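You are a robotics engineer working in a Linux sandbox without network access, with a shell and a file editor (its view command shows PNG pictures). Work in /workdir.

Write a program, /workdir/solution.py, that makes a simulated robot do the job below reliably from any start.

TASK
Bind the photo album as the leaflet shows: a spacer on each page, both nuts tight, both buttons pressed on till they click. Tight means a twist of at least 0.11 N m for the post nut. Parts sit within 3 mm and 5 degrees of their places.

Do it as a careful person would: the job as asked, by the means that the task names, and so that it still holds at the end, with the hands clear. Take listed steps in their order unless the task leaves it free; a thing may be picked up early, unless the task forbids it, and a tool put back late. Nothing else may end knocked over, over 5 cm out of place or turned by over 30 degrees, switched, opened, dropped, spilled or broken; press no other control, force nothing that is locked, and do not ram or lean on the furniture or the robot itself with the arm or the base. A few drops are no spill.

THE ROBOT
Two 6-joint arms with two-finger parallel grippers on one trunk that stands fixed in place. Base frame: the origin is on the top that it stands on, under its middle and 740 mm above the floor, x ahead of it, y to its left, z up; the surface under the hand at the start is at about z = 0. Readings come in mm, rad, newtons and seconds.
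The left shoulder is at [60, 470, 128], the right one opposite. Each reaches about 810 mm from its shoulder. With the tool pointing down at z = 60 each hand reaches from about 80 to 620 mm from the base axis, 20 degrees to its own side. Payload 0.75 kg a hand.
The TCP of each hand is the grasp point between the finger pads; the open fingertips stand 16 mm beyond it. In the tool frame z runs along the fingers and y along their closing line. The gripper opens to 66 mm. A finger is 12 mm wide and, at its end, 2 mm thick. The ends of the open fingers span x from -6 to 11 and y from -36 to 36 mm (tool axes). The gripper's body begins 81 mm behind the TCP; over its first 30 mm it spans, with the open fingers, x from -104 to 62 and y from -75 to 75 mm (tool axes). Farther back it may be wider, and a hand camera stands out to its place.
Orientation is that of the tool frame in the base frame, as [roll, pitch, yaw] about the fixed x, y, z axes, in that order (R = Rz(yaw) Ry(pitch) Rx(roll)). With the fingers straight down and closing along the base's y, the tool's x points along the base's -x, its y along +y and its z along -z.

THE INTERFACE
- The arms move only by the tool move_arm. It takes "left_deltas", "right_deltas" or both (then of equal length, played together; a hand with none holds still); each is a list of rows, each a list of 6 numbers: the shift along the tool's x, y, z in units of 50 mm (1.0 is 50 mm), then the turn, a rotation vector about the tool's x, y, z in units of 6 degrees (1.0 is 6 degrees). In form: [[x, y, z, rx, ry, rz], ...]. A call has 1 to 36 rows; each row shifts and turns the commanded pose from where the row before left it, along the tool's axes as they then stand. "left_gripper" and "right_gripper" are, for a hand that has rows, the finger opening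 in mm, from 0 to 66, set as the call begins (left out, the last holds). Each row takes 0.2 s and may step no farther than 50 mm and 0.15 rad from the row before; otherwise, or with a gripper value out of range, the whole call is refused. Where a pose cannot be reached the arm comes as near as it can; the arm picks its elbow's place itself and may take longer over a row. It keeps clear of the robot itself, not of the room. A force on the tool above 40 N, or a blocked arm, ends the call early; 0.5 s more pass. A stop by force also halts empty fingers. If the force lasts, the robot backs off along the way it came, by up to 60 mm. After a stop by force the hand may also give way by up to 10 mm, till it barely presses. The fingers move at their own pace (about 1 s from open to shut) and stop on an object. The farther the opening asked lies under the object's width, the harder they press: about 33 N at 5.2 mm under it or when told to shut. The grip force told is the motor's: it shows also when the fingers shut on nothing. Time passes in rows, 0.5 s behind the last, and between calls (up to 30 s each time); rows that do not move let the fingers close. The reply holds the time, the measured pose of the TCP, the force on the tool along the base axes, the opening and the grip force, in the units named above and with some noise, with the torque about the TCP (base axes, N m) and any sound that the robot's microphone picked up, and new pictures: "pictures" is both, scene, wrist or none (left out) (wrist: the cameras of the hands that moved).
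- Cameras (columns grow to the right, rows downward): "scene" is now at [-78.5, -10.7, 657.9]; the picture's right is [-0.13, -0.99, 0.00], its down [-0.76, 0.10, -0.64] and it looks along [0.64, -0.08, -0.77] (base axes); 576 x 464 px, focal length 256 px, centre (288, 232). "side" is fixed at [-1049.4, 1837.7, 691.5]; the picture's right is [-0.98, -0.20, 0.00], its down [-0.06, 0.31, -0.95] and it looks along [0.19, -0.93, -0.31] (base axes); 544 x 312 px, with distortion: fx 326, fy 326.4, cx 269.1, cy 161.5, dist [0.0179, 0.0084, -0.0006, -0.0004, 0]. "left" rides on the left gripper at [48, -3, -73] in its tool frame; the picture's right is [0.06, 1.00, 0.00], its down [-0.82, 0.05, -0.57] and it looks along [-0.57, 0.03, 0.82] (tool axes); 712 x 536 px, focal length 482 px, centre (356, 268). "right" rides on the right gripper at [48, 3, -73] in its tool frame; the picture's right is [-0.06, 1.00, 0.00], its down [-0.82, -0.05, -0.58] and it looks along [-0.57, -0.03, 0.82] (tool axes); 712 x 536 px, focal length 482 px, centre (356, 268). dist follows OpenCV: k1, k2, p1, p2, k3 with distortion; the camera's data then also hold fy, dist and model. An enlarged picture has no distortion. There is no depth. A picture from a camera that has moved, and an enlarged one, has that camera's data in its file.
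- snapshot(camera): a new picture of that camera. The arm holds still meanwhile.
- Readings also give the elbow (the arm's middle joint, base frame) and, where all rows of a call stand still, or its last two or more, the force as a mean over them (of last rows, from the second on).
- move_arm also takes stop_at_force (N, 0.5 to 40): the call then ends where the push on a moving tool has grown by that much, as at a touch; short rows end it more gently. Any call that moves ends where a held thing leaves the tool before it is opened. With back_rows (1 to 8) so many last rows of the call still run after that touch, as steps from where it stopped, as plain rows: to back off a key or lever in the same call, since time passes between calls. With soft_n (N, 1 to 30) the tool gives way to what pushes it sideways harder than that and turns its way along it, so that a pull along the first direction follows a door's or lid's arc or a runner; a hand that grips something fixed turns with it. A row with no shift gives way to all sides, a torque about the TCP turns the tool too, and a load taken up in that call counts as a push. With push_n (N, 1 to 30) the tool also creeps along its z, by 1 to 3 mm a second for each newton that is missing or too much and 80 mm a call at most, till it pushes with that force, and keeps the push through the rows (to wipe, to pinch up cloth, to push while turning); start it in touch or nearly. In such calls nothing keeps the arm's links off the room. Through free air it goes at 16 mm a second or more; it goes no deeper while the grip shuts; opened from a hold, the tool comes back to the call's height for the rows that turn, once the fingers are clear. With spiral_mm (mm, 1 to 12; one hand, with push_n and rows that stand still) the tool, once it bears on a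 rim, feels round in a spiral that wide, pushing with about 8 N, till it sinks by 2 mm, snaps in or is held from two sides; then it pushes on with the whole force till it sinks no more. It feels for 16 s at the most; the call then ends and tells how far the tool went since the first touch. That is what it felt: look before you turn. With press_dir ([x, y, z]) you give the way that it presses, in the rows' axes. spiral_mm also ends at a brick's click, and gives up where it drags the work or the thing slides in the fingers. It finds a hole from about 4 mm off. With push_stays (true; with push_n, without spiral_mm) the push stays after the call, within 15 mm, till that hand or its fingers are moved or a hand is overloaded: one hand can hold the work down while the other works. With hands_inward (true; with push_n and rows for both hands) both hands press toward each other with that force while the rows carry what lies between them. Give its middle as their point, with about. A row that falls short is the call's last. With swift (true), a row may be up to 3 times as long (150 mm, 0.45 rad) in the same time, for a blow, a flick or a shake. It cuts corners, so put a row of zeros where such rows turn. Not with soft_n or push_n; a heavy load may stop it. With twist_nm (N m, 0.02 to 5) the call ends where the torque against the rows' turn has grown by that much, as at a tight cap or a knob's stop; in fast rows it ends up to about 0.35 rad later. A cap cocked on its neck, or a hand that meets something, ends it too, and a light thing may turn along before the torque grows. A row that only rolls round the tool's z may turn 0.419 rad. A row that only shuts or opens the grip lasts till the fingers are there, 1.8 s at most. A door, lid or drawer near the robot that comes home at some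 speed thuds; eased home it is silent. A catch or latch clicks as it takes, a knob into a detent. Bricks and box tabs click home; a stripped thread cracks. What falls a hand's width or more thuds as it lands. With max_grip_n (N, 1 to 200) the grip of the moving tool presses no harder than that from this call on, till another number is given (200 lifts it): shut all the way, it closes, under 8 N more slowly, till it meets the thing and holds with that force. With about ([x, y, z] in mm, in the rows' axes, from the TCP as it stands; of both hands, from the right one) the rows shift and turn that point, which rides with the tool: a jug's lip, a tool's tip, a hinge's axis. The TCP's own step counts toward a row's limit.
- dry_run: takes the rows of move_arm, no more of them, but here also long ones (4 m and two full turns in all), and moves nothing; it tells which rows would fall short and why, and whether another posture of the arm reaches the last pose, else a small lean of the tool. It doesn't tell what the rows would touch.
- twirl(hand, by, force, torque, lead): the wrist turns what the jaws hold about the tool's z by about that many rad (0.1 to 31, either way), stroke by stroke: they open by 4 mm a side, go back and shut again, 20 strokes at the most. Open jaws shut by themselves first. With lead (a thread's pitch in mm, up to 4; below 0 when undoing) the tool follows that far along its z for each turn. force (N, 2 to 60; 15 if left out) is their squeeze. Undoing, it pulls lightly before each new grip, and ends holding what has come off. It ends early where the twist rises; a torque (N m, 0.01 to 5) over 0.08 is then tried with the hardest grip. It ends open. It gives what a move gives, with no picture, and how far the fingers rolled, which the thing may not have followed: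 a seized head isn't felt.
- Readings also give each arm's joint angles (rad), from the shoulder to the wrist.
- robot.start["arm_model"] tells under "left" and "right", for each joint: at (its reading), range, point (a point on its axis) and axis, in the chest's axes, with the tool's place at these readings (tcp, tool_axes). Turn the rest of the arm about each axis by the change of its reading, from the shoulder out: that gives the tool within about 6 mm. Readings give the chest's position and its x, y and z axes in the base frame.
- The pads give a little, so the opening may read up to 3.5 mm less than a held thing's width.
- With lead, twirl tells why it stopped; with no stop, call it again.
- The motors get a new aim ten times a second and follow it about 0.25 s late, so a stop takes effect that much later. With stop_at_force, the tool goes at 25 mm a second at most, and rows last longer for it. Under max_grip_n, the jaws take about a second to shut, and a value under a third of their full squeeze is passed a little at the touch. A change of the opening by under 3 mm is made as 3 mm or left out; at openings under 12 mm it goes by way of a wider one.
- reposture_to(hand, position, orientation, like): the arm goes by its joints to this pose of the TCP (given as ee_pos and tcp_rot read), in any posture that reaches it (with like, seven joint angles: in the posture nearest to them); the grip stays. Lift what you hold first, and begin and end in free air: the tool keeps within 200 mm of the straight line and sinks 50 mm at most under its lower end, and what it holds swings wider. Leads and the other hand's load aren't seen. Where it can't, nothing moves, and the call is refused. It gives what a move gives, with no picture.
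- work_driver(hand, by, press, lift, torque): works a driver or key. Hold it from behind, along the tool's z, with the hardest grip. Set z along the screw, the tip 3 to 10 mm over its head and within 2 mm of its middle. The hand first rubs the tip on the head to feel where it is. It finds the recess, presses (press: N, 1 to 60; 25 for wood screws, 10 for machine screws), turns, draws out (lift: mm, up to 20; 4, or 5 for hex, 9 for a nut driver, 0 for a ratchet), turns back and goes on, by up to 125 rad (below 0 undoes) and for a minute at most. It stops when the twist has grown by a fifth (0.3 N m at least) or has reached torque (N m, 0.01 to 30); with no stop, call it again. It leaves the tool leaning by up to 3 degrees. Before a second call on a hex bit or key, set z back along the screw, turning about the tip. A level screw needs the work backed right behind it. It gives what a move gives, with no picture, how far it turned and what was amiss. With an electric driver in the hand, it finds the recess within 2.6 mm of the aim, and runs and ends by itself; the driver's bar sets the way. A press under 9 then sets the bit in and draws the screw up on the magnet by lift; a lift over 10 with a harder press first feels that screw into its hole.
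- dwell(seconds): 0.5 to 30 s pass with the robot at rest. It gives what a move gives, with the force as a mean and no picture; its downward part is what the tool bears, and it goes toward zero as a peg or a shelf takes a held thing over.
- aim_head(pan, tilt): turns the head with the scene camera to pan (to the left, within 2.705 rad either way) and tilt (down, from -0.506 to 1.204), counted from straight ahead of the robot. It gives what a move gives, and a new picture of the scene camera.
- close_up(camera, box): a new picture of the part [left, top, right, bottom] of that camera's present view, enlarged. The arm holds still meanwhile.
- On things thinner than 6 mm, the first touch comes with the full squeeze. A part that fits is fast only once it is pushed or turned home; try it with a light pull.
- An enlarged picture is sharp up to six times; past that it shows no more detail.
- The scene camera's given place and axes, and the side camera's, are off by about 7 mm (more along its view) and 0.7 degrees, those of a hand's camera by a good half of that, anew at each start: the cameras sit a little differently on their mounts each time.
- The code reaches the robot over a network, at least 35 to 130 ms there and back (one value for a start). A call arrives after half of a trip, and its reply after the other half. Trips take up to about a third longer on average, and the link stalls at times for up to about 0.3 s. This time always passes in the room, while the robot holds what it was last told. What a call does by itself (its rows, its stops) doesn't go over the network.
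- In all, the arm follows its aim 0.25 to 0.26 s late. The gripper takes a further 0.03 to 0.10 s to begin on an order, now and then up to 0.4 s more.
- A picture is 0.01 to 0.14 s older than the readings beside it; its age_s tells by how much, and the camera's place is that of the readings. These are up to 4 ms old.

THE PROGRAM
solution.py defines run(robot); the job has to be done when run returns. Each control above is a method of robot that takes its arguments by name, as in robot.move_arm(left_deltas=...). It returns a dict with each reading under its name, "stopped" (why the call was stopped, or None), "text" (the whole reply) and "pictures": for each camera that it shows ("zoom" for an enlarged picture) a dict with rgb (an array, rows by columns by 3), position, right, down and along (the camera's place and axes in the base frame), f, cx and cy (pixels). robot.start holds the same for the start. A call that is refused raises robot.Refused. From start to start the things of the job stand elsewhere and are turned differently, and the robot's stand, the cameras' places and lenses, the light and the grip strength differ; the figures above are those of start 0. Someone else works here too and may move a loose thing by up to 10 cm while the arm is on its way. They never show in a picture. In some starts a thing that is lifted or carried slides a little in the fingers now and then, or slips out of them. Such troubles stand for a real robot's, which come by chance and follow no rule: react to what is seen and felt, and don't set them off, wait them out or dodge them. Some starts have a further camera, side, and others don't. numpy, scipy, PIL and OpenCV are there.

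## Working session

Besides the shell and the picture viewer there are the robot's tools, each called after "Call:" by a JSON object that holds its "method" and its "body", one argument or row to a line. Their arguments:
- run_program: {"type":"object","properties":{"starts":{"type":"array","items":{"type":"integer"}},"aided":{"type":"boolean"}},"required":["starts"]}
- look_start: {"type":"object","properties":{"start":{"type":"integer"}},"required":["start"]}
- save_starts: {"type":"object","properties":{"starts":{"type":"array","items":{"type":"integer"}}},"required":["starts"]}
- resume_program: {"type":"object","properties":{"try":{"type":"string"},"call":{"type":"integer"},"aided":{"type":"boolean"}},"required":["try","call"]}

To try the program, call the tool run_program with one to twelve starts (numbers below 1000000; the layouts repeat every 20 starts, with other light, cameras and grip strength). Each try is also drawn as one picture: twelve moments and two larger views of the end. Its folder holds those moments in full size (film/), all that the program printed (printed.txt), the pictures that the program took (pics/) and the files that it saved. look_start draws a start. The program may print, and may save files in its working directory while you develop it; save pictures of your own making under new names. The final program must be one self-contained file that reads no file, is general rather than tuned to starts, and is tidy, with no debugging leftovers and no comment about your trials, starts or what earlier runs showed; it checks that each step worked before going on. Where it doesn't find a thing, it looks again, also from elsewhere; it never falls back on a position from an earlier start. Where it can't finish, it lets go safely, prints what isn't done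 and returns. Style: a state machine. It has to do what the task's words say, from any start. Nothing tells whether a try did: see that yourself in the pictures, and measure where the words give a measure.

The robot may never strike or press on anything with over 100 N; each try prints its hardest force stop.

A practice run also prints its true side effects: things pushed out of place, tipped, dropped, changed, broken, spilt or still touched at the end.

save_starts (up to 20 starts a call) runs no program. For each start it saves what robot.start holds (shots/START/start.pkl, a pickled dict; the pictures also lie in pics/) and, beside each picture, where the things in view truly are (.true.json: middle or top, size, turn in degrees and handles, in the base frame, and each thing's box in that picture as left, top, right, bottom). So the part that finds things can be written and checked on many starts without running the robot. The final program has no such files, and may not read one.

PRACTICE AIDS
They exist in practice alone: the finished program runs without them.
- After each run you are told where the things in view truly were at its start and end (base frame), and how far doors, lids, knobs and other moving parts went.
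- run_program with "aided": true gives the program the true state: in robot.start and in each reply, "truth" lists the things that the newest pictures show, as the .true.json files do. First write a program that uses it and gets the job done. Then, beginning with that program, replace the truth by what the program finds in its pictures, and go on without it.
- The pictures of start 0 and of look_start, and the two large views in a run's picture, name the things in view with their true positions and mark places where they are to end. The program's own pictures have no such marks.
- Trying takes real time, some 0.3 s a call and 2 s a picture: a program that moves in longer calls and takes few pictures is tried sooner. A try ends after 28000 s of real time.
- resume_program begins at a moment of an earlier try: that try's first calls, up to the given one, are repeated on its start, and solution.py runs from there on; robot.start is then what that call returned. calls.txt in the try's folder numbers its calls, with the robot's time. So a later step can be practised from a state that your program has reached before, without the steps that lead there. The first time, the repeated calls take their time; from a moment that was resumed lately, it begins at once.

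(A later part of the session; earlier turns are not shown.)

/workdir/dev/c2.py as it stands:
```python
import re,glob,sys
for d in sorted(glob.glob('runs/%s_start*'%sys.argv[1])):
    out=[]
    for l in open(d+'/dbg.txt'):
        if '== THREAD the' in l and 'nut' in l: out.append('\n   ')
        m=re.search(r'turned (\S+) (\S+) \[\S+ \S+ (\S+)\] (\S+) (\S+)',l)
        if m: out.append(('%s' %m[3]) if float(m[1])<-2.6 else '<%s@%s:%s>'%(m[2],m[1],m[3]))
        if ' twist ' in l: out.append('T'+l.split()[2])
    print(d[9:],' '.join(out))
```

Call:
{"method": "run_program", "body": {
  "starts": [41,43,45,46,48,51,53,54,56,57,59,38],
  "aided": true
}}

```text
start 41: the program ran to its end; ended at 1244 s after 713 calls; force stops 5, the hardest at 48 N; side effects: none; picture: runs/027_start41/film.png
truly, at the start (base frame, mm): album page middle [306.0, -205.0, 19.0], turned -87.0 degrees; spacer strip middle [359.0, 467.0, 18.0], turned 0.0 degrees; album page middle [225.0, 297.0, 19.0], turned -90.0 degrees; spacer strip middle [359.0, 437.0, 18.0], turned 0.0 degrees; album page middle [405.0, 298.0, 19.0], turned -90.0 degrees; spacer strip middle [359.0, 407.0, 18.0], turned 0.0 degrees; album page middle [217.0, -210.0, 19.0], turned -87.0 degrees; spacer strip middle [357.0, -319.0, 18.0], turned 3.0 degrees; album page middle [315.0, 297.0, 19.0], turned -90.0 degrees; spacer strip middle [360.0, -361.0, 18.0], turned 3.0 degrees; front cover middle [396.0, -200.0, 21.0], turned -87.0 degrees; post nut middle [246.0, 445.0, 14.0], turned -90.0 degrees; post nut middle [34.0, 226.0, 7.0], turned 50.0 degrees; snap button middle [248.0, -348.0, 13.0], turned -87.0 degrees; snap button middle [60.0, -181.0, 6.0], turned 9.0 degrees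; back cover middle [325.0, 20.0, 39.0], turned -90.0 degrees
truly, at the end (base frame, mm): album page middle [326.0, 20.0, 24.0], turned -90.0 degrees; spacer strip middle [348.0, 20.0, 35.0], turned -90.0 degrees; album page middle [326.0, 20.0, 29.0], turned -90.0 degrees; spacer strip middle [348.0, 20.0, 30.0], turned -90.0 degrees; album page middle [325.0, 20.0, 34.0], turned -90.0 degrees; spacer strip middle [348.0, 20.0, 25.0], turned -90.0 degrees; album page middle [326.0, 20.0, 39.0], turned -90.0 degrees; spacer strip middle [347.0, 19.0, 40.0], turned 90.0 degrees; album page middle [326.0, 19.0, 44.0], turned -90.0 degrees; spacer strip middle [347.0, 20.0, 45.0], turned 90.0 degrees; front cover middle [326.0, 20.0, 51.0], turned -90.0 degrees; post nut middle [347.0, 80.0, 57.0], turned 144.0 degrees; post nut middle [348.0, -40.0, 57.0], turned -62.0 degrees; snap button middle [315.0, 78.0, 56.0], turned 43.0 degrees; snap button middle [60.0, -181.0, 6.0], turned 9.0 degrees; left page board middle [314.0, 345.0, 8.0], turned -90.0 degrees
the yellow button, pick: it is no longer there
the yellow button, locate: stopped in row 10 (right hand): the force on the tool passed its limit at 43 N (the readings are from after the stop); the commanded pose is now the measured one
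the yellow button, pick: it is no longer there
the yellow button, pick: it is no longer there
the yellow button, pick: stopped in row 5 (right hand): the force on the tool passed its limit at 48 N (the readings are from after the stop); the commanded pose is now the measured one
the yellow button, pick: stopped in row 7 (right hand): the force on the tool passed its limit at 47 N (the readings are from after the stop); the commanded pose is now the measured one
the yellow button, pick: it is no longer there
the yellow button, pick: it is no longer there
the yellow button, pick: stopped in row 7 (right hand): the force on the tool passed its limit at 40 N (the readings are from after the stop); the commanded pose is now the measured one
Not done: the yellow button.

start 43: the program ran to its end; ended at 1211 s after 708 calls; force stops 0; side effects: none; picture: runs/027_start43/film.png
truly, at the start (base frame, mm): album page middle [342.0, -280.0, 19.0], turned -82.0 degrees; spacer strip middle [405.0, 392.0, 18.0], turned 0.0 degrees; album page middle [270.0, 222.0, 19.0], turned -90.0 degrees; spacer strip middle [405.0, 362.0, 18.0], turned 0.0 degrees; album page middle [450.0, 222.0, 19.0], turned -90.0 degrees; spacer strip middle [405.0, 332.0, 18.0], turned 0.0 degrees; album page middle [253.0, -292.0, 19.0], turned -82.0 degrees; spacer strip middle [402.0, -389.0, 18.0], turned 8.0 degrees; album page middle [360.0, 222.0, 19.0], turned -90.0 degrees; spacer strip middle [408.0, -430.0, 18.0], turned 8.0 degrees; front cover middle [432.0, -268.0, 21.0], turned -82.0 degrees; post nut middle [292.0, 370.0, 14.0], turned -90.0 degrees; post nut middle [78.0, 307.0, 7.0], turned -131.0 degrees; snap button middle [329.0, -479.0, 9.0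], turned -34.0 degrees; snap button middle [107.0, -334.0, 6.0], turned -99.0 degrees; right page board middle [349.0, -327.0, 8.0], turned -82.0 degrees
truly, at the end (base frame, mm): album page middle [376.0, -30.0, 24.0], turned -90.0 degrees; spacer strip middle [397.0, -29.0, 35.0], turned -90.0 degrees; album page middle [376.0, -29.0, 29.0], turned -89.0 degrees; spacer strip middle [398.0, -29.0, 40.0], turned -90.0 degrees; album page middle [375.0, -29.0, 34.0], turned -90.0 degrees; spacer strip middle [397.0, -29.0, 45.0], turned -90.0 degrees; album page middle [376.0, -30.0, 39.0], turned -90.0 degrees; spacer strip middle [398.0, -29.0, 25.0], turned 90.0 degrees; album page middle [376.0, -29.0, 44.0], turned -90.0 degrees; spacer strip middle [398.0, -29.0, 30.0], turned 90.0 degrees; front cover middle [376.0, -29.0, 51.0], turned -90.0 degrees; post nut middle [398.0, 30.0, 57.0], turned 167.0 degrees; post nut middle [398.0, -90.0, 57.0], turned -135.0 degrees; snap button middle [365.0, 29.0, 56.0], turned -157.0 degrees; snap button middle [365.0, -87.0, 56.0], turned -166.0 degrees; right page board middle [349.0, -327.0, 8.0], turned -82.0 degrees
The album is bound.

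start 45: the program ran to its end; ended at 1139 s after 679 calls; force stops 0; side effects: none; picture: runs/027_start45/film.png
truly, at the start (base frame, mm): album page middle [349.0, -288.0, 19.0], turned -84.0 degrees; spacer strip middle [410.0, 409.0, 18.0], turned -3.0 degrees; album page middle [266.0, 246.0, 19.0], turned -93.0 degrees; spacer strip middle [408.0, 379.0, 18.0], turned -3.0 degrees; album page middle [446.0, 237.0, 19.0], turned -93.0 degrees; spacer strip middle [407.0, 349.0, 18.0], turned -3.0 degrees; album page middle [259.0, -296.0, 19.0], turned -84.0 degrees; spacer strip middle [405.0, -399.0, 18.0], turned 6.0 degrees; album page middle [356.0, 242.0, 19.0], turned -93.0 degrees; spacer strip middle [409.0, -441.0, 18.0], turned 6.0 degrees; front cover middle [438.0, -279.0, 21.0], turned -84.0 degrees; post nut middle [296.0, 393.0, 14.0], turned -93.0 degrees; post nut middle [171.0, 341.0, 7.0], turned 114.0 degrees; snap button middle [297.0, -433.0, 13.0], turned -84.0 degrees; snap button middle [248.0, -468.0, 13.0], turned 96.0 degrees; back cover middle [375.0, -30.0, 39.0], turned -90.0 degrees
truly, at the end (base frame, mm): album page middle [375.0, -30.0, 24.0], turned -90.0 degrees; spacer strip middle [397.0, -29.0, 25.0], turned -90.0 degrees; album page middle [375.0, -30.0, 29.0], turned -90.0 degrees; spacer strip middle [397.0, -30.0, 40.0], turned -90.0 degrees; album page middle [376.0, -29.0, 34.0], turned -90.0 degrees; spacer strip middle [398.0, -29.0, 45.0], turned -90.0 degrees; album page middle [375.0, -30.0, 39.0], turned -90.0 degrees; spacer strip middle [397.0, -29.0, 35.0], turned 90.0 degrees; album page middle [375.0, -29.0, 44.0], turned -90.0 degrees; spacer strip middle [397.0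, -30.0, 30.0], turned 90.0 degrees; front cover middle [376.0, -29.0, 51.0], turned -90.0 degrees; post nut middle [398.0, 31.0, 57.0], turned 144.0 degrees; post nut middle [398.0, -89.0, 57.0], turned 52.0 degrees; snap button middle [365.0, 30.0, 56.0], turned 71.0 degrees; snap button middle [365.0, -86.0, 56.0], turned 170.0 degrees; right page board middle [354.0, -335.0, 8.0], turned -84.0 degrees
The album is bound.

start 46: the program ran to its end; ended at 1192 s after 688 calls; force stops 0; side effects: none; picture: runs/027_start46/film.png
truly, at the start (base frame, mm): album page middle [305.0, -258.0, 19.0], turned -86.0 degrees; spacer strip middle [355.0, 442.0, 18.0], turned 0.0 degrees; album page middle [220.0, 272.0, 19.0], turned -90.0 degrees; spacer strip middle [355.0, 412.0, 18.0], turned 0.0 degrees; album page middle [400.0, 272.0, 19.0], turned -90.0 degrees; spacer strip middle [355.0, 382.0, 18.0], turned 0.0 degrees; album page middle [215.0, -264.0, 19.0], turned -86.0 degrees; spacer strip middle [357.0, -371.0, 18.0], turned 4.0 degrees; album page middle [310.0, 272.0, 19.0], turned -90.0 degrees; spacer strip middle [360.0, -413.0, 18.0], turned 4.0 degrees; front cover middle [395.0, -253.0, 21.0], turned -86.0 degrees; post nut middle [243.0, 443.0, 14.0], turned 73.0 degrees; post nut middle [158.0, 366.0, 7.0], turned 56.0 degrees; snap button middle [248.0, -402.0, 13.0], turned -86.0 degrees; snap button middle [108.0, -173.0, 6.0], turned 85.0 degrees; back cover middle [325.0, 20.0, 39.0], turned -90.0 degrees
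truly, at the end (base frame, mm): album page middle [326.0, 21.0, 24.0], turned -90.0 degrees; spacer strip middle [347.0, 21.0, 40.0], turned -90.0 degrees; album page middle [326.0, 21.0, 29.0], turned -90.0 degrees; spacer strip middle [348.0, 21.0, 35.0], turned -90.0 degrees; album page middle [326.0, 21.0, 34.0], turned -90.0 degrees; spacer strip middle [347.0, 21.0, 45.0], turned -90.0 degrees; album page middle [326.0, 21.0, 39.0], turned -90.0 degrees; spacer strip middle [348.0, 21.0, 30.0], turned 90.0 degrees; album page middle [326.0, 21.0, 44.0], turned -90.0 degrees; spacer strip middle [348.0, 21.0, 25.0], turned 90.0 degrees; front cover middle [326.0, 21.0, 51.0], turned -90.0 degrees; post nut middle [348.0, 81.0, 57.0], turned 38.0 degrees; post nut middle [348.0, -39.0, 57.0], turned 13.0 degrees; snap button middle [315.0, 79.0, 56.0], turned 93.0 degrees; snap button middle [315.0, -37.0, 56.0], turned 7.0 degrees; left page board middle [310.0, 320.0, 8.0], turned -90.0 degrees
The album is bound.

start 48: the program ran to its end; ended at 1631 s after 987 calls; force stops 0; side effects: none; picture: runs/027_start48/film.png
truly, at the start (base frame, mm): album page middle [350.0, -235.0, 19.0], turned -87.0 degrees; spacer strip middle [405.0, 433.0, 18.0], turned 1.0 degrees; album page middle [274.0, 260.0, 19.0], turned -89.0 degrees; spacer strip middle [406.0, 403.0, 18.0], turned 1.0 degrees; album page middle [454.0, 264.0, 19.0], turned -89.0 degrees; spacer strip middle [407.0, 373.0, 18.0], turned 1.0 degrees; album page middle [260.0, -240.0, 19.0], turned -87.0 degrees; spacer strip middle [400.0, -349.0, 18.0], turned 3.0 degrees; album page middle [364.0, 262.0, 19.0], turned -89.0 degrees; spacer strip middle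 [403.0, -391.0, 18.0], turned 3.0 degrees; front cover middle [440.0, -230.0, 21.0], turned -87.0 degrees; post nut middle [293.0, 408.0, 14.0], turned -89.0 degrees; post nut middle [216.0, 279.0, 9.0], turned 17.0 degrees; snap button middle [290.0, -433.0, 10.0], turned 106.0 degrees; snap button middle [52.0, -165.0, 6.0], turned 67.0 degrees; back cover middle [375.0, 20.0, 39.0], turned -90.0 degrees
truly, at the end (base frame, mm): album page middle [376.0, 21.0, 24.0], turned -90.0 degrees; spacer strip middle [398.0, 20.0, 35.0], turned -90.0 degrees; album page middle [375.0, 20.0, 29.0], turned -90.0 degrees; spacer strip middle [398.0, 20.0, 30.0], turned -90.0 degrees; album page middle [375.0, 20.0, 34.0], turned -90.0 degrees; spacer strip middle [397.0, 20.0, 25.0], turned -90.0 degrees; album page middle [376.0, 21.0, 39.0], turned -90.0 degrees; spacer strip middle [397.0, 21.0, 40.0], turned 90.0 degrees; album page middle [376.0, 21.0, 44.0], turned -90.0 degrees; spacer strip middle [398.0, 20.0, 45.0], turned 90.0 degrees; front cover middle [375.0, 21.0, 51.0], turned -90.0 degrees; post nut middle [398.0, 80.0, 57.0], turned 136.0 degrees; post nut middle [397.0, -40.0, 57.0], turned -117.0 degrees; snap button middle [364.0, 79.0, 56.0], turned 171.0 degrees; snap button middle [364.0, -37.0, 56.0], turned -24.0 degrees; right page board middle [352.0, -283.0, 8.0], turned -87.0 degrees
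the left nut, tighten: it is not tight yet
the left nut, run_down: stopped in row 18 (left hand): the held thing left the tool; the commanded pose is now the measured one
the left nut, tighten: it is not tight yet
the right nut, tighten: it is not tight yet
the right nut, tighten: it is not tight yet
the right nut, tighten: it is not tight yet
The album is bound.

start 51: the program ran to its end; ended at 1378 s after 834 calls; force stops 0; side effects: none; picture: runs/027_start51/film.png
truly, at the start (base frame, mm): album page middle [355.0, -291.0, 19.0], turned -92.0 degrees; spacer strip middle [411.0, 393.0, 18.0], turned -1.0 degrees; album page middle [274.0, 225.0, 19.0], turned -91.0 degrees; spacer strip middle [411.0, 363.0, 18.0], turned -1.0 degrees; album page middle [454.0, 223.0, 19.0], turned -91.0 degrees; spacer strip middle [410.0, 333.0, 18.0], turned -1.0 degrees; album page middle [266.0, -288.0, 19.0], turned -92.0 degrees; spacer strip middle [397.0, -408.0, 18.0], turned -2.0 degrees; album page middle [364.0, 224.0, 19.0], turned -91.0 degrees; spacer strip middle [396.0, -450.0, 18.0], turned -2.0 degrees; front cover middle [445.0, -294.0, 21.0], turned -92.0 degrees; post nut middle [298.0, 373.0, 14.0], turned -91.0 degrees; post nut middle [120.0, 154.0, 7.0], turned 151.0 degrees; snap button middle [331.0, -485.0, 10.0], turned 169.0 degrees; snap button middle [115.0, -267.0, 6.0], turned 78.0 degrees; back cover middle [375.0, -30.0, 39.0], turned -90.0 degrees
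truly, at the end (base frame, mm): album page middle [375.0, -30.0, 24.0], turned -90.0 degrees; spacer strip middle [398.0, -30.0, 25.0], turned -90.0 degrees; album page middle [376.0, -30.0, 29.0], turned -90.0 degrees; spacer strip middle [398.0, -30.0, 30.0], turned -90.0 degrees; album page middle [376.0, -30.0, 34.0], turned -90.0 degrees; spacer strip middle [397.0, -30.0, 35.0], turned -90.0 degrees; album page middle [376.0, -30.0, 39.0], turned -90.0 degrees; spacer strip middle [397.0, -29.0, 40.0], turned 90.0 degrees; album page middle [376.0, -30.0, 44.0], turned -90.0 degrees; spacer strip middle [397.0, -30.0, 45.0], turned 90.0 degrees; front cover middle [375.0, -30.0, 51.0], turned -90.0 degrees; post nut middle [398.0, 31.0, 57.0], turned 171.0 degrees; post nut middle [398.0, -89.0, 57.0], turned 102.0 degrees; snap button middle [364.0, 28.0, 56.0], turned 60.0 degrees; snap button middle [365.0, -88.0, 56.0], turned -13.0 degrees; right page board middle [354.0, -339.0, 8.0], turned -92.0 degrees
the purple page, pick: it has left the fingers
the front cover, pick: it has left the fingers
the right nut, tighten: it is not tight yet
the yellow button, pick: it is no longer there
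the yellow button, locate: stopped in row 5 (right hand): the arm was blocked (arm near the robot's body); the commanded pose is now the measured one
The album is bound.

start 53: the program ran to its end; ended at 1266 s after 775 calls; force stops 0; side effects: none; picture: runs/027_start53/film.png
truly, at the start (base frame, mm): album page middle [350.0, -254.0, 19.0], turned -91.0 degrees; spacer strip middle [409.0, 385.0, 18.0], turned 0.0 degrees; album page middle [276.0, 214.0, 19.0], turned -90.0 degrees; spacer strip middle [410.0, 355.0, 18.0], turned 0.0 degrees; album page middle [456.0, 215.0, 19.0], turned -90.0 degrees; spacer strip middle [410.0, 325.0, 18.0], turned 0.0 degrees; album page middle [260.0, -253.0, 19.0], turned -91.0 degrees; spacer strip middle [393.0, -371.0, 18.0], turned -1.0 degrees; album page middle [366.0, 215.0, 19.0], turned -90.0 degrees; spacer strip middle [392.0, -413.0, 18.0], turned -1.0 degrees; front cover middle [440.0, -255.0, 21.0], turned -91.0 degrees; post nut middle [297.0, 362.0, 14.0], turned -90.0 degrees; post nut middle [216.0, 276.0, 8.0], turned -85.0 degrees; snap button middle [392.0, -478.0, 6.0], turned -62.0 degrees; snap button middle [115.0, -254.0, 6.0], turned 108.0 degrees; back cover middle [375.0, -30.0, 39.0], turned -90.0 degrees
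truly, at the end (base frame, mm): album page middle [376.0, -30.0, 24.0], turned -90.0 degrees; spacer strip middle [397.0, -30.0, 25.0], turned -90.0 degrees; album page middle [375.0, -29.0, 29.0], turned -90.0 degrees; spacer strip middle [398.0, -30.0, 30.0], turned -90.0 degrees; album page middle [376.0, -30.0, 34.0], turned -90.0 degrees; spacer strip middle [398.0, -30.0, 35.0], turned -90.0 degrees; album page middle [376.0, -29.0, 39.0], turned -90.0 degrees; spacer strip middle [398.0, -30.0, 40.0], turned 90.0 degrees; album page middle [376.0, -30.0, 44.0], turned -90.0 degrees; spacer strip middle [398.0, -29.0, 45.0], turned 90.0 degrees; front cover middle [376.0, -29.0, 51.0], turned -90.0 degrees; post nut middle [398.0, 30.0, 57.0], turned -125.0 degrees; post nut middle [398.0, -90.0, 57.0], turned 167.0 degrees; snap button middle [365.0, 29.0, 56.0], turned 116.0 degrees; snap button middle [365.0, -87.0, 56.0], turned 29.0 degrees; right page board middle [349.0, -302.0, 8.0], turned -91.0 degrees
the spacer on the red page, pick: stopped in row 3 (left hand): the held thing left the tool; the commanded pose is now the measured one
the spacer on the red page, thread: stopped in row 9 (left hand): the held thing left the tool; the commanded pose is now the measured one
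the left nut, pick: it is no longer there
The album is bound.

start 54: the program ran to its end; ended at 1212 s after 719 calls; force stops 0; side effects: none; picture: runs/027_start54/film.png
truly, at the start (base frame, mm): album page middle [360.0, -282.0, 19.0], turned -90.0 degrees; spacer strip middle [407.0, 377.0, 18.0], turned -2.0 degrees; album page middle [265.0, 212.0, 19.0], turned -92.0 degrees; spacer strip middle [405.0, 347.0, 18.0], turned -2.0 degrees; album page middle [445.0, 205.0, 19.0], turned -92.0 degrees; spacer strip middle [404.0, 317.0, 18.0], turned -2.0 degrees; album page middle [270.0, -282.0, 19.0], turned -90.0 degrees; spacer strip middle [405.0, -398.0, 18.0], turned 0.0 degrees; album page middle [355.0, 209.0, 19.0], turned -92.0 degrees; spacer strip middle [405.0, -440.0, 18.0], turned 0.0 degrees; front cover middle [450.0, -282.0, 21.0], turned -90.0 degrees; post nut middle [293.0, 359.0, 14.0], turned -92.0 degrees; post nut middle [166.0, 161.0, 7.0], turned -7.0 degrees; snap button middle [294.0, -422.0, 13.0], turned -90.0 degrees; snap button middle [168.0, -365.0, 6.0], turned -74.0 degrees; back cover middle [375.0, -30.0, 39.0], turned -90.0 degrees
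truly, at the end (base frame, mm): album page middle [375.0, -29.0, 24.0], turned -90.0 degrees; spacer strip middle [397.0, -28.0, 35.0], turned -90.0 degrees; album page middle [375.0, -29.0, 29.0], turned -90.0 degrees; spacer strip middle [397.0, -29.0, 40.0], turned -90.0 degrees; album page middle [376.0, -29.0, 34.0], turned -90.0 degrees; spacer strip middle [397.0, -28.0, 45.0], turned -90.0 degrees; album page middle [376.0, -28.0, 39.0], turned -90.0 degrees; spacer strip middle [397.0, -29.0, 30.0], turned 90.0 degrees; album page middle [375.0, -29.0, 44.0], turned -90.0 degrees; spacer strip middle [397.0, -29.0, 25.0], turned 90.0 degrees; front cover middle [375.0, -28.0, 51.0], turned -90.0 degrees; post nut middle [398.0, 31.0, 57.0], turned 160.0 degrees; post nut middle [398.0, -89.0, 57.0], turned -52.0 degrees; snap button middle [364.0, 30.0, 56.0], turned 54.0 degrees; snap button middle [365.0, -86.0, 56.0], turned -119.0 degrees; right page board middle [360.0, -330.0, 8.0], turned -90.0 degrees
The album is bound.

start 56: the program ran to its end; ended at 1167 s after 704 calls; force stops 0; side effects: none; picture: runs/027_start56/film.png
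truly, at the start (base frame, mm): album page middle [363.0, -255.0, 19.0], turned -89.0 degrees; spacer strip middle [405.0, 392.0, 18.0], turned 0.0 degrees; album page middle [270.0, 222.0, 19.0], turned -90.0 degrees; spacer strip middle [405.0, 362.0, 18.0], turned 0.0 degrees; album page middle [450.0, 222.0, 19.0], turned -90.0 degrees; spacer strip middle [405.0, 332.0, 18.0], turned 0.0 degrees; album page middle [273.0, -256.0, 19.0], turned -89.0 degrees; spacer strip middle [409.0, -371.0, 18.0], turned 1.0 degrees; album page middle [360.0, 222.0, 19.0], turned -90.0 degrees; spacer strip middle [409.0, -413.0, 18.0], turned 1.0 degrees; front cover middle [453.0, -254.0, 21.0], turned -89.0 degrees; post nut middle [292.0, 370.0, 14.0], turned -90.0 degrees; post nut middle [98.0, 327.0, 7.0], turned -103.0 degrees; snap button middle [298.0, -396.0, 13.0], turned -89.0 degrees; snap button middle [230.0, -425.0, 13.0], turned 7.0 degrees; back cover middle [375.0, -30.0, 39.0], turned -90.0 degrees
truly, at the end (base frame, mm): album page middle [375.0, -30.0, 24.0], turned -90.0 degrees; spacer strip middle [397.0, -30.0, 25.0], turned -90.0 degrees; album page middle [375.0, -30.0, 29.0], turned -90.0 degrees; spacer strip middle [398.0, -30.0, 30.0], turned -90.0 degrees; album page middle [375.0, -29.0, 34.0], turned -90.0 degrees; spacer strip middle [397.0, -30.0, 35.0], turned -90.0 degrees; album page middle [375.0, -30.0, 39.0], turned -90.0 degrees; spacer strip middle [397.0, -30.0, 45.0], turned 90.0 degrees; album page middle [376.0, -30.0, 44.0], turned -90.0 degrees; spacer strip middle [397.0, -29.0, 40.0], turned 90.0 degrees; front cover middle [375.0, -30.0, 51.0], turned -90.0 degrees; post nut middle [398.0, 30.0, 57.0], turned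 161.0 degrees; post nut middle [398.0, -90.0, 57.0], turned -145.0 degrees; snap button middle [364.0, 28.0, 56.0], turned 48.0 degrees; snap button middle [364.0, -88.0, 56.0], turned -28.0 degrees; right page board middle [363.0, -303.0, 8.0], turned -89.0 degrees
The album is bound.

start 57: the program ran to its end; ended at 1208 s after 721 calls; force stops 0; side effects: none; picture: runs/027_start57/film.png
truly, at the start (base frame, mm): album page middle [356.0, -284.0, 19.0], turned -93.0 degrees; spacer strip middle [405.0, 392.0, 18.0], turned 0.0 degrees; album page middle [270.0, 222.0, 19.0], turned -90.0 degrees; spacer strip middle [405.0, 362.0, 18.0], turned 0.0 degrees; album page middle [450.0, 222.0, 19.0], turned -90.0 degrees; spacer strip middle [405.0, 332.0, 18.0], turned 0.0 degrees; album page middle [266.0, -280.0, 19.0], turned -93.0 degrees; spacer strip middle [395.0, -402.0, 18.0], turned -3.0 degrees; album page middle [360.0, 222.0, 19.0], turned -90.0 degrees; spacer strip middle [393.0, -444.0, 18.0], turned -3.0 degrees; front cover middle [445.0, -289.0, 21.0], turned -93.0 degrees; post nut middle [290.0, 419.0, 8.0], turned -76.0 degrees; post nut middle [112.0, 308.0, 7.0], turned 123.0 degrees; snap button middle [346.0, -480.0, 9.0], turned 75.0 degrees; snap button middle [119.0, -275.0, 6.0], turned -36.0 degrees; back cover middle [375.0, -30.0, 39.0], turned -90.0 degrees
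truly, at the end (base frame, mm): album page middle [376.0, -30.0, 24.0], turned -90.0 degrees; spacer strip middle [398.0, -29.0, 25.0], turned -90.0 degrees; album page middle [376.0, -30.0, 29.0], turned -90.0 degrees; spacer strip middle [398.0, -29.0, 35.0], turned -90.0 degrees; album page middle [376.0, -30.0, 34.0], turned -90.0 degrees; spacer strip middle [398.0, -30.0, 30.0], turned -90.0 degrees; album page middle [376.0, -30.0, 39.0], turned -90.0 degrees; spacer strip middle [398.0, -30.0, 40.0], turned 90.0 degrees; album page middle [376.0, -30.0, 44.0], turned -91.0 degrees; spacer strip middle [398.0, -30.0, 45.0], turned 90.0 degrees; front cover middle [377.0, -30.0, 51.0], turned -90.0 degrees; post nut middle [398.0, -90.0, 57.0], turned -111.0 degrees; post nut middle [398.0, 30.0, 57.0], turned 65.0 degrees; snap button middle [366.0, 28.0, 56.0], turned -30.0 degrees; snap button middle [366.0, -88.0, 56.0], turned -103.0 degrees; right page board middle [353.0, -332.0, 8.0], turned -93.0 degrees
The album is bound.

start 59: the program ran to its end; ended at 1284 s after 797 calls; force stops 0; side effects: none; picture: runs/027_start59/film.png
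truly, at the start (base frame, mm): album page middle [360.0, -282.0, 19.0], turned -90.0 degrees; spacer strip middle [405.0, 392.0, 18.0], turned 0.0 degrees; album page middle [270.0, 222.0, 19.0], turned -90.0 degrees; spacer strip middle [405.0, 362.0, 18.0], turned 0.0 degrees; album page middle [450.0, 222.0, 19.0], turned -90.0 degrees; spacer strip middle [405.0, 332.0, 18.0], turned 0.0 degrees; album page middle [270.0, -282.0, 19.0], turned -90.0 degrees; spacer strip middle [405.0, -398.0, 18.0], turned 0.0 degrees; album page middle [360.0, 222.0, 19.0], turned -90.0 degrees; spacer strip middle [405.0, -440.0, 18.0], turned 0.0 degrees; front cover middle [450.0, -282.0, 21.0], turned -90.0 degrees; post nut middle [293.0, 337.0, 14.0], turned -23.0 degrees; post nut middle [141.0, 203.0, 7.0], turned -61.0 degrees; snap button middle [294.0, -422.0, 13.0], turned -90.0 degrees; snap button middle [180.0, -389.0, 6.0], turned 55.0 degrees; back cover middle [375.0, -30.0, 39.0], turned -90.0 degrees
truly, at the end (base frame, mm): album page middle [375.0, -30.0, 24.0], turned -90.0 degrees; spacer strip middle [398.0, -29.0, 25.0], turned -90.0 degrees; album page middle [376.0, -29.0, 29.0], turned -90.0 degrees; spacer strip middle [398.0, -29.0, 30.0], turned -90.0 degrees; album page middle [375.0, -30.0, 34.0], turned -90.0 degrees; spacer strip middle [397.0, -29.0, 35.0], turned -90.0 degrees; album page middle [376.0, -29.0, 39.0], turned -90.0 degrees; spacer strip middle [398.0, -29.0, 40.0], turned 90.0 degrees; album page middle [376.0, -29.0, 44.0], turned -90.0 degrees; spacer strip middle [398.0, -29.0, 45.0], turned 90.0 degrees; front cover middle [376.0, -28.0, 51.0], turned -90.0 degrees; post nut middle [398.0, 31.0, 57.0], turned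 -164.0 degrees; post nut middle [398.0, -89.0, 57.0], turned -100.0 degrees; snap button middle [365.0, 30.0, 56.0], turned 57.0 degrees; snap button middle [365.0, -86.0, 56.0], turned 14.0 degrees; right page board middle [360.0, -330.0, 8.0], turned -90.0 degrees
the left nut, pick: it is no longer there
The album is bound.

start 38: the program ran to its end; ended at 1201 s after 656 calls; force stops 0; side effects: none; picture: runs/027_start38/film.png
truly, at the start (base frame, mm): album page middle [360.0, -282.0, 19.0], turned -90.0 degrees; spacer strip middle [405.0, 392.0, 18.0], turned 0.0 degrees; album page middle [270.0, 222.0, 19.0], turned -90.0 degrees; spacer strip middle [405.0, 362.0, 18.0], turned 0.0 degrees; album page middle [450.0, 222.0, 19.0], turned -90.0 degrees; spacer strip middle [405.0, 332.0, 18.0], turned 0.0 degrees; album page middle [270.0, -282.0, 19.0], turned -90.0 degrees; spacer strip middle [405.0, -398.0, 18.0], turned 0.0 degrees; album page middle [360.0, 222.0, 19.0], turned -90.0 degrees; spacer strip middle [405.0, -440.0, 18.0], turned 0.0 degrees; front cover middle [450.0, -282.0, 21.0], turned -90.0 degrees; post nut middle [292.0, 370.0, 14.0], turned -90.0 degrees; post nut middle [173.0, 207.0, 7.0], turned -127.0 degrees; snap button middle [335.0, -479.0, 6.0], turned -57.0 degrees; snap button middle [165.0, -231.0, 6.0], turned -178.0 degrees; back cover middle [375.0, -30.0, 39.0], turned -90.0 degrees
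truly, at the end (base frame, mm): album page middle [375.0, -30.0, 24.0], turned -91.0 degrees; spacer strip middle [397.0, -31.0, 25.0], turned -91.0 degrees; album page middle [375.0, -30.0, 29.0], turned -91.0 degrees; spacer strip middle [397.0, -30.0, 30.0], turned -91.0 degrees; album page middle [375.0, -30.0, 34.0], turned -90.0 degrees; spacer strip middle [397.0, -30.0, 45.0], turned -91.0 degrees; album page middle [375.0, -30.0, 39.0], turned -91.0 degrees; spacer strip middle [397.0, -31.0, 35.0], turned 90.0 degrees; album page middle [375.0, -30.0, 44.0], turned -90.0 degrees; spacer strip middle [397.0, -30.0, 40.0], turned 89.0 degrees; front cover middle [376.0, -30.0, 51.0], turned -90.0 degrees; post nut middle [398.0, 30.0, 57.0], turned 155.0 degrees; post nut middle [162.0, 44.0, 7.0], turned 154.0 degrees; snap button middle [335.0, -479.0, 6.0], turned -57.0 degrees; snap button middle [165.0, -231.0, 6.0], turned -178.0 degrees; left page board middle [360.0, 270.0, 8.0], turned -90.0 degrees
the left nut, tighten: it is not tight yet
the right nut, set_down: stopped in row 5 (left hand): the held thing left the tool; the commanded pose is now the measured one
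Not done: the right nut, the red button, the yellow button.
```

```bash
cd /workdir; grep -v "sink\|rise" runs/027_start41/dbg.txt | sed -n '/LOCATE the yellow button/,$p' | cut -c1-200 | grep -v "^ \|every row" | head -90
```

```text
[644] == LOCATE the yellow button clock 1078.5
[647]   outline [ 510.22 -159.55    4.61] 113.45 False
[647] examine the yellow button [ 505.  -135.    12.3] -> 0.55 48 1.0 yellow [ 510.22 -159.55    4.61] 113.45 1.59
[651]   outline [ 532.95 -145.45   -1.06] 38.47 False
[651] examine the yellow button [ 523.  -146.    12.3] -> 0.86 38 1.0 yellow [ 532.95 -145.45   -1.06] 38.47 -0.93
[651] == PICK the yellow button clock 1101.4
[652] grasp [0.53 1.05 1.45 0.5  1.02 1.42] 4 [170.04   0.  ]
[654] last look 0.0 0 [ 0. -0. -0.  0.  0. -0.]
[654] SETBACK it is no longer there
[654] == RECOVER the yellow button clock 1107.4
[656] == LOCATE the yellow button clock 1110.2
[657]   reply move_arm {'stopped': 'stopped in row 10 (right hand): the force on the tool passed its limit at 43 N (the readings are from after the stop); the commanded pose is now the measured one', 
[657] SETBACK stopped in row 10 (right hand): the force on the tool passed its limit at 43 N (the readings are from after the stop); the commanded pose is now the measured one
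[657] == RECOVER the yellow button clock 1112.6
[658]   reply move_arm {'stops so far': '1, the hardest at 43 N'}
[658] == LOCATE the yellow button clock 1115.1
[659]   reply move_arm {'stops so far': '1, the hardest at 43 N'}
[659]   outline [ 531.8  -149.89    9.53] 64.99 False
[659] examine the yellow button [ 532.95 -145.45   -1.06] -> 0.89 39 1.0 yellow [ 531.8  -149.89    9.53] 64.99 0.34
[659] == PICK the yellow button clock 1116.5
[660] grasp [1.19 2.01 2.11 1.23 1.75 2.14] 0 [178.67 -20.  ]
[661]   reply move_arm {'stops so far': '1, the hardest at 43 N'}
[662]   reply move_arm {'stops so far': '1, the hardest at 43 N'}
[662] last look 0.0 0 [-0.  0.  0. -0. -0. -0.]
[662] SETBACK it is no longer there
[662] == RECOVER the yellow button clock 1122.1
[663]   reply move_arm {'stopped': 'stopped in row 1 (right hand): the force on the tool passed its limit at 42 N (the readings are from after the stop); the commanded pose is now the measured one', '
[664]   reply move_arm {'stops so far': '2, the hardest at 43 N'}
[665]   reply move_arm {'stops so far': '2, the hardest at 43 N'}
[665] == LOCATE the yellow button clock 1125.2
[666]   reply move_arm {'stops so far': '2, the hardest at 43 N'}
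[666]   outline [ 534.67 -148.6     6.55] 39.99 False
[666] examine the yellow button [ 531.8  -149.89    9.53] -> 0.88 38 1.0 yellow [ 534.67 -148.6     6.55] 39.99 13.7
[666] == PICK the yellow button clock 1127.7
[667] grasp [0.57 1.09 1.48 0.54 1.36 1.76] 1 [-17.28   0.  ]
[668]   reply move_arm {'stops so far': '2, the hardest at 43 N'}
[669]   reply move_arm {'stops so far': '2, the hardest at 43 N'}
[669] last look 0.0 0 [ 0. -0. -0. -0.  0.  0.]
[669] SETBACK it is no longer there
[669] == RECOVER the yellow button clock 1135.2
[670]   reply move_arm {'stops so far': '2, the hardest at 43 N'}
[670] == LOCATE the yellow button clock 1137.2
[671]   reply move_arm {'stops so far': '2, the hardest at 43 N'}
[671]   outline [ 534.22 -136.06    3.43] 39.56 False
[671] examine the yellow button [ 534.67 -148.6     6.55] -> 0.88 38 1.0 yellow [ 534.22 -136.06    3.43] 39.56 15.02
[671] == PICK the yellow button clock 1142.5
[672] grasp [0.56 1.38 1.47 0.53 1.35 1.75] 4 [163.86   0.  ]
[673]   reply move_arm {'stops so far': '2, the hardest at 43 N'}
[674]   reply move_arm {'stopped': 'stopped in row 5 (right hand): the force on the tool passed its limit at 48 N (the readings are from after the stop); the commanded pose is now the measured one', '
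[674] SETBACK stopped in row 5 (right hand): the force on the tool passed its limit at 48 N (the readings are from after the stop); the commanded pose is now the measured one
[674] == RECOVER the yellow button clock 1148.2
[675]   reply move_arm {'stops so far': '3, the hardest at 48 N'}
[675] == LOCATE the yellow button clock 1150.4
[676]   reply move_arm {'stops so far': '3, the hardest at 48 N'}
[676]   outline [0. 0. 0.] 0.0 False
[676] examine the yellow button [ 534.22 -136.06    3.43] -> 0.0 0 0.0 None [0. 0. 0.] 0.0 0.0
[677]   reply move_arm {'stops so far': '3, the hardest at 48 N'}
[678]   reply move_arm {'stops so far': '3, the hardest at 48 N'}
[679]   reply move_arm {'stops so far': '3, the hardest at 48 N'}
[680]   reply move_arm {'stops so far': '3, the hardest at 48 N'}
[680]   outline [ 530.94 -168.02    9.13] 64.14 False
[680] examine the yellow button [ 538.22 -163.06   12.3 ] -> 0.88 38 1.0 yellow [ 530.94 -168.02    9.13] 64.14 16.95
[680] == PICK the yellow button clock 1162.0
[681] grasp [1.47 2.29 2.08 1.21 2.03 2.12] 3 [359.13  20.  ]
[682]   reply move_arm {'stops so far': '3, the hardest at 48 N'}
[683]   reply move_arm {'stopped': 'stopped in row 7 (right hand): the force on the tool passed its limit at 47 N (the readings are from after the stop); the commanded pose is now the measured one', '
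[683] SETBACK stopped in row 7 (right hand): the force on the tool passed its limit at 47 N (the readings are from after the stop); the commanded pose is now the measured one
[683] == RECOVER the yellow button clock 1170.3
[684]   reply move_arm {'stops so far': '4, the hardest at 48 N'}
[684] == LOCATE the yellow button clock 1172.1
[685]   reply move_arm {'stops so far': '4, the hardest at 48 N'}
[686]   reply move_arm {'stops so far': '4, the hardest at 48 N'}
[686]   outline [ 538.91 -182.13    9.53] 68.25 False
[686] examine the yellow button [ 530.94 -168.02    9.13] -> 0.48 42 1.0 green [ 538.91 -182.13    9.53] 68.25 46.9
[687]   reply move_arm {'stops so far': '4, the hardest at 48 N'}
[688]   reply move_arm {'stops so far': '4, the hardest at 48 N'}
[689]   reply move_arm {'stops so far': '4, the hardest at 48 N'}
[690]   reply move_arm {'stops so far': '4, the hardest at 48 N'}
[690]   outline [ 531.07 -164.67   10.18] 63.72 False
[690] examine the yellow button [ 537.94 -161.02   12.3 ] -> 0.88 38 1.0 yellow [ 531.07 -164.67   10.18] 63.72 16.76
[690] == PICK the yellow button clock 1190.8
[691] grasp [1.46 2.28 2.07 1.5  2.02 2.11] 0 [178.89 -20.  ]
[692]   reply move_arm {'stops so far': '4, the hardest at 48 N'}
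[693]   reply move_arm {'stops so far': '4, the hardest at 48 N'}
[693] last look 0.0 0 [0. 0. 0. 0. 0. 0.]
[693] SETBACK it is no longer there
[693] == RECOVER the yellow button clock 1195.4
[694]   reply move_arm {'stops so far': '4, the hardest at 48 N'}
[694] == LOCATE the yellow button clock 1198.3
[695]   reply move_arm {'stops so far': '4, the hardest at 48 N'}
```

```bash
cd /workdir && grep -v "sink\|rise" runs/027_start38/dbg.txt | sed -n '/LOCATE the right nut/,$p' | cut -c1-200 | grep -v "^ \|every row" | head -60; echo; grep -v "sink\|rise" runs/027_start51/dbg.txt | sed -n '/LOCATE the yellow button/,/THREAD the yellow button/p' | cut -c1-200 | grep -v "^ \|every row" | head -40; python3 dev/c3.py 027; python3 dev/c2.py 027 | grep -A2 "start48\|start51\|start38"
```

```text
[532] == LOCATE the right nut clock 862.6
[535]   outline [173.1  210.11  14.  ] 1.15 False
[535] examine the right nut [172. 210.  15.] -> 0.93 174 1.0 kraft [173.1  210.11  14.  ] 1.15 0.01
[535] == PICK the right nut clock 875.1
[536] grasp [0.05 0.05 0.04 0.04 0.03 0.02 0.02 0.01 0.01 0.   0.01 0.01 0.02 0.02 0.03 0.04 0.04 0.05 0.05 0.42 0.41 0.4  0.4  0.39 0.4  0.4  0.41 0.42 0.6  0.59 0.59 0.58 0.58 0.58 0.59 0.59 0.6  0.
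[538] last look 0.88 52 [ 0.17  0.07 -0.74 -0.97 -0.72  0.03]
[543] down [-0.33 -0.02  0.02] [ 0.6 -0.2  2.3]
[544] shut 19.2 15.7 [-1.24  1.37 -0.74]
[546] == SET_DOWN the right nut clock 887.0
[547] spot [0.14 0.32 0.11 0.15 0.34 0.09 0.12 0.27 0.07 0.1  0.18 0.06 0.05 0.12 0.05 0.05 0.08 0.07] [167.37   0.     0.  ]
[549]   reply move_arm {'stopped': 'stopped in row 5 (left hand): the held thing left the tool; the commanded pose is now the measured one', 'stopped in row 5 (left hand)': 'the held thing left the to
[549] SETBACK stopped in row 5 (left hand): the held thing left the tool; the commanded pose is now the measured one
[549] == RECOVER the right nut clock 892.7
[550] == LOCATE the right nut clock 894.4
[555]   outline [0. 0. 0.] 0.0 False
[555] examine the right nut [170.14   0.15  21.  ] -> 0.0 0 0.0 None [0. 0. 0.] 0.0 0.0
[564]   outline [163.28  48.31   9.99] 0.39 False
[564] examine the right nut [161.14  49.15  15.  ] -> 0.68 126 0.12 kraft [163.28  48.31   9.99] 0.39 0.09
[568]   outline [162.32  54.98  18.68] 82.27 False
[568] examine the right nut [158.14  60.15  64.  ] -> 0.39 78 0.5 kraft [162.32  54.98  18.68] 82.27 10.38
[572]   outline [161.68  49.95  23.26] 18.77 False
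[572] examine the right nut [140.14  58.15  64.  ] -> 0.43 74 0.56 kraft [161.68  49.95  23.26] 18.77 -0.67
[576]   outline [ 259.72 -569.12   17.72] 28.45 False
[576] examine the right nut [ 269. -552.   15.] -> 0.37 73 0.35 yellow [ 259.72 -569.12   17.72] 28.45 3.24
[582]   outline [ 250.07 -566.89    9.72] 85.03 False
[582] examine the right nut [ 254. -573.   15.] -> 0.43 86 0.25 yellow [ 250.07 -566.89    9.72] 85.03 2.17
[585]   outline [ 279.17 -602.65   15.1 ] 51.12 False
[585] examine the right nut [ 277. -599.   15.] -> 0.29 58 0.17 kraft [ 279.17 -602.65   15.1 ] 51.12 3.57
[588]   outline [ 247.47 -570.38   23.54] 79.9 False
[588] examine the right nut [ 248. -569.   64.] -> 0.38 77 0.23 yellow [ 247.47 -570.38   23.54] 79.9 -0.12
[591]   outline [ 248.15 -570.54   22.58] 78.49 False
[591] examine the right nut [ 254. -550.   64.] -> 0.38 77 0.23 yellow [ 248.15 -570.54   22.58] 78.49 0.7
[595]   outline [433.07  41.81  10.27] 109.54 False
[595] examine the right nut [419.  58.  15.] -> 0.29 59 0.08 kraft [433.07  41.81  10.27] 109.54 178.56
[599]   outline [ 170.65 -222.4     9.49] 32.08 False
[599] examine the right nut [ 172. -231.   15.] -> 0.56 113 0.4 yellow [ 170.65 -222.4     9.49] 32.08 0.98
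[625]   outline [428.71  40.42  17.26] 79.87 False
[625] examine the right nut [440.  67.  15.] -> 0.29 58 0.21 kraft [428.71  40.42  17.26] 79.87 -58.59
[628]   outline [400.59  57.01  30.92] 52.08 False
[628] examine the right nut [416.  78.  15.] -> 0.37 74 0.48 green [400.59  57.01  30.92] 52.08 -4.85
[628] examine the right nut [430.  -6.  15.] -> 0.0 0 0.0 None [430.  -6.  15.] 0.0 0.0
[655]   outline [406.19  58.22  14.69] 44.85 False
[655] examine the right nut [427.  71.  15.] -> 0.39 73 0.5 green [406.19  58.22  14.69] 44.85 -17.44
[655] examine the right nut [437.  -2.  15.] -> 0.0 0 0.0 None [437.  -2.  15.] 0.0 0.0
[655] examine the right nut [425.  12.  15.] -> 0.0 0 0.0 None [425.  12.  15.] 0.0 0.0
[655] == FINISH the right nut clock 1196.9

[743] == LOCATE the yellow button clock 1253.8
[747]   outline [ 124.07 -271.75   10.09] 17.59 True
[747] examine the yellow button [ 124.  -272.    12.3] -> 0.9 121 1.0 yellow [ 123.55 -271.66   10.16] 1.48 -146.0
[747] == PICK the yellow button clock 1268.3
[748] grasp [0.05 0.05 0.04 0.04 0.03 0.02 0.02 0.01 0.01 0.   0.01 0.01 0.02 0.02 0.03 0.04 0.04 0.05 0.05 0.42 0.41 0.4  0.4  0.39 0.4  0.4  0.41 0.42 0.6  0.59 0.59 0.58 0.58 0.58 0.59 0.59 0.6  0.
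[750] last look 0.0 0 [0. 0. 0. 0. 0. 0.]
[750] SETBACK it is no longer there
[750] == RECOVER the yellow button clock 1272.2
[751] == LOCATE the yellow button clock 1274.1
[755]   outline [0. 0. 0.] 0.0 False
[755] examine the yellow button [ 123.55 -271.66   10.16] -> 0.0 0 0.0 None [0. 0. 0.] 0.0 0.0
[761]   outline [  54.27 -316.25   10.03] 17.12 True
[761] examine the yellow button [  54.55 -316.66   12.3 ] -> 0.9 122 1.0 yellow [  53.84 -316.6    10.16] 0.45 -146.87
[761] == PICK the yellow button clock 1297.1
[781] grasp [0.05 0.05 0.04 0.04 0.03 0.02 0.32 0.31 0.31 0.3  0.31 0.01 0.02 0.02 0.03 0.04 0.04 0.05 0.05 0.42 0.41 0.4  0.4  0.39 0.4  0.4  0.41 0.42 0.6  0.59 0.59 0.58 0.58 0.58 0.59 0.59 0.6  0.
[783] last look 0.88 42 [-0.37  0.19 -0.06  0.19  0.55 -0.  ]
[789] down [-0.12 -0.15 -1.01] [0.4 0.1 2.8]
[790] shut 25.0 12.4 [ 0.14 -0.4  -1.78]
[792] == SET_DOWN the yellow button clock 1312.7
[793] spot [0.13 0.1  0.26 0.15 0.09 0.3  0.17 0.09 0.35 0.16 0.08 0.34 0.14 0.05 0.29 0.09 0.05 0.18 0.03 0.06 0.11] [132.21   0.     0.  ]
[800] set [-0.01  0.11  0.44] [0.4 0.4 2.4]
[802] == LOCATE the yellow button clock 1326.5
[804]   reply move_arm {'stopped': "stopped in row 5 (right hand): the arm was blocked (arm near the robot's body); the commanded pose is now the measured one", 'stops so far': 1, 'stopped in row 5 (r
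[804] SETBACK stopped in row 5 (right hand): the arm was blocked (arm near the robot's body); the commanded pose is now the measured one
[804] == RECOVER the yellow button clock 1329.2
[805]   reply move_arm {'stops so far': 1}
[806]   reply move_arm {'stops so far': 1}
[806] == LOCATE the yellow button clock 1331.6
[807]   reply move_arm {'stops so far': 1}
[808]   reply move_arm {'stops so far': 1}
[809]   reply move_arm {'stops so far': 1}
[810]   reply move_arm {'stops so far': 1}
[810]   outline [132.36   0.36   8.86] 14.3 True
[810] examine the yellow button [132.21   0.    10.3 ] -> 0.88 127 1.0 yellow [132.22  -0.09   9.97] 1.64 -157.56
[810] == PICK the yellow button clock 1339.2
[811] grasp [0.05 0.05 0.04 0.04 0.03 0.02 0.02 0.01 0.01 0.   0.01 0.01 0.02 0.02 0.03 0.04 0.04 0.05 0.05 0.42 0.41 0.4  0.4  0.39 0.4  0.4  0.41 0.42 0.6  0.59 0.59 0.58 0.58 0.58 0.59 0.59 0.6  0.
[812]   reply move_arm {'stops so far': 1}
[813]   reply move_arm {'stops so far': 1}
[813] last look 1.0 48 [-0.3  -0.3  -0.53  0.16  1.17 -0.  ]
[814]   reply move_arm {'stops so far': 1}
027_start38 l 24.5 F2194(297/309)* s2199(5/39):0.17 s2200(2/39):0.14 F2201(1/5)* s2203(3/39):0.20 s2205(2/39):0.24 s2207(2/39):0.19 s2208(2/39):0.22
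027_start41 l 33.1 F2192(302/306)* s2201(9/17)*
027_start41 r 33.0 F2204(308/315):0.32 F2219(15/8)* s2219(0/6)*
027_start43 l 32.7 F2194(296/301)* s2199(5/39):0.28
027_start43 r 33.2 F2195(293/297)* s2203(8/39):0.26
027_start45 l 32.9 F2199(302/309)* s2210(11/23)*
027_start45 r 33.4 F2192(286/287)* s2203(11/13)*
027_start46 l 32.8 F2209(308/315):0.34 F2200(-10/6)* s2203(4/37)*
027_start46 r 32.6 F2193(291/293)* s2201(9/17)*
027_start48 l 21.6 F2183(295/315):0.16 F2199(16/151)* s2201(2/39):0.12 s2202(2/39):0.12 s2203(2/39):0.13 s2205(2/39):0.10 F2208(3/275)* F2209(2/122)* s2211(2/39):0.13 s2212(1/39):0.18 s2212(1/39):0.12 F2214(2/128)* s2215(2/39):0.18 s2216(1/39):0.21 s2216(1/39):0.19 s2217(1/39):0.22
027_start48 r 22.5 F2193(294/315):0.18 F2204(11/128)* s2208(4/39):0.20 s2209(1/39):0.15 s2211(2/39):0.13 F2211(1/69)* s2212(1/39):0.14 F2212(0/91)* s2213(1/39):0.14 s2215(2/39):0.14 s2216(2/39):0.18 s2217(2/39):0.15 F2218(2/159)* s2219(1/39):0.19 s2220(1/39):0.19 s2221(1/33)*
027_start51 l 25.6 F2189(294/306)* s2191(2/39):0.23
027_start51 r 26.2 F2190(295/314):0.25 F2206(16/201)* s2208(2/39):0.13 F2208(0/69)* s2210(2/39):0.19 s2212(2/39):0.15 s2213(2/39):0.22 s2215(2/28)*
027_start53 l 33.1 F2194(310/315)* s2198(4/20)*
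027_start53 r 32.5 F2200(301/302)* s2203(4/9)*
027_start54 l 23.6 F2197(303/315)* s2199(2/39):0.22 s2202(3/39):0.18 s2204(3/39):0.19 s2206(2/39):0.20
027_start54 r 22.9 F2202(304/309)* s2204(2/39):0.19 s2211(7/39):0.28
027_start56 l 33.0 F2196(303/316)* s2203(7/10)*
027_start56 r 33.8 F2205(308/314)* s2211(6/39):0.19 s2212(1/9)*
027_start57 l 33.2 F2185(287/289)* s2197(12/39):0.28
027_start57 r 32.5 F2190(290/289)* s2204(14/39):0.19 s2212(8/39):0.27
027_start59 l 24.9 F2187(293/315):0.28 F2198(11/137)* s2200(2/39):0.24
027_start59 r 25.0 F2194(295/316):0.22 F2188(-6/57)* s2191(3/39):0.16 s2197(6/39):0.20 s2200(3/39):0.21 s2202(2/39):0.18
start38 
    0.1 0.07 0.09 0.07 0.11 0.1 -0.15 <0.17@2.1:0.17> T0.1 <0.17@2.09:0.14> T0.07 <0.11@2.7:-0.18> <0.17@2.11:0.2> T0.13 <0.17@2.09:0.24> T0.17 <0.16@2.09:0.19> T0.12 <0.15@2.1:0.22> T0.16
start41 
--
start48 
    0.1 0.06 0.07 0.06 0.06 0.07 0.16 <0.11@0.14:-0.24> <0.17@2.1:0.12> T0.08 <0.17@2.11:0.12> T0.08 <0.16@2.09:0.13> T0.09 <0.15@2.1:0.1> T0.06 <0.11@-2.01:-0.04> <0.11@0.69:-0.14> <0.17@2.11:0.13> T0.08 <0.17@2.1:0.18> T0.13 <0.16@2.1:0.12> T0.07 <0.11@0.56:-0.18> <0.17@2.1:0.18> T0.13 <0.17@2.11:0.21> T0.16 <0.16@2.1:0.19> T0.14 <0.15@2.1:0.22> T0.17 
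    0.11 0.08 0.07 0.11 0.1 0.09 0.18 <0.11@0.54:-0.16> <0.17@2.09:0.2> T0.13 <0.17@2.09:0.15> T0.08 <0.16@2.09:0.13> T0.06 <0.11@1.57:-0.16> <0.17@2.09:0.14> T0.07 <0.11@1.18:-0.25> <0.17@2.08:0.14> T0.08 <0.17@2.1:0.14> T0.08 <0.16@2.1:0.18> T0.12 <0.15@2.1:0.15> T0.09 <0.11@-0.02:-0.16> <0.17@2.1:0.19> T0.12 <0.17@2.09:0.19> T0.13 <0.16@2.21:-0.17> T0.16
start51 
    0.07 0.09 0.1 0.1 0.1 0.1 <0.11@-2.56:-0.17> <0.17@2.1:0.23> T0.18 
    0.12 0.12 0.11 0.09 0.11 0.13 0.25 <0.11@-0.73:-0.15> <0.17@2.09:0.13> T0.06 <0.11@1.56:-0.18> <0.17@2.09:0.19> T0.12 <0.17@2.09:0.15> T0.08 <0.16@2.1:0.22> T0.15 <0.15@2.29:-0.15> T0.15
```

Call:
{"method": "save_starts", "body": {
  "starts": [41,38,48,51,53,59,43,57]
}}

```text
shots/41: start.pkl, pics/000_scene.true.json, pics/000_right.true.json, pics/000_left.true.json, pics/000_side.true.json
shots/38: start.pkl, pics/000_scene.true.json, pics/000_right.true.json, pics/000_left.true.json, pics/000_side.true.json
shots/48: start.pkl, pics/000_scene.true.json, pics/000_right.true.json, pics/000_left.true.json, pics/000_side.true.json
shots/51: start.pkl, pics/000_scene.true.json, pics/000_right.true.json, pics/000_left.true.json, pics/000_side.true.json
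shots/53: start.pkl, pics/000_scene.true.json, pics/000_right.true.json, pics/000_left.true.json, pics/000_side.true.json
shots/59: start.pkl, pics/000_scene.true.json, pics/000_right.true.json, pics/000_left.true.json, pics/000_side.true.json
shots/43: start.pkl, pics/000_scene.true.json, pics/000_right.true.json, pics/000_left.true.json, pics/000_side.true.json
shots/57: start.pkl, pics/000_scene.true.json, pics/000_right.true.json, pics/000_left.true.json, pics/000_side.true.json
```

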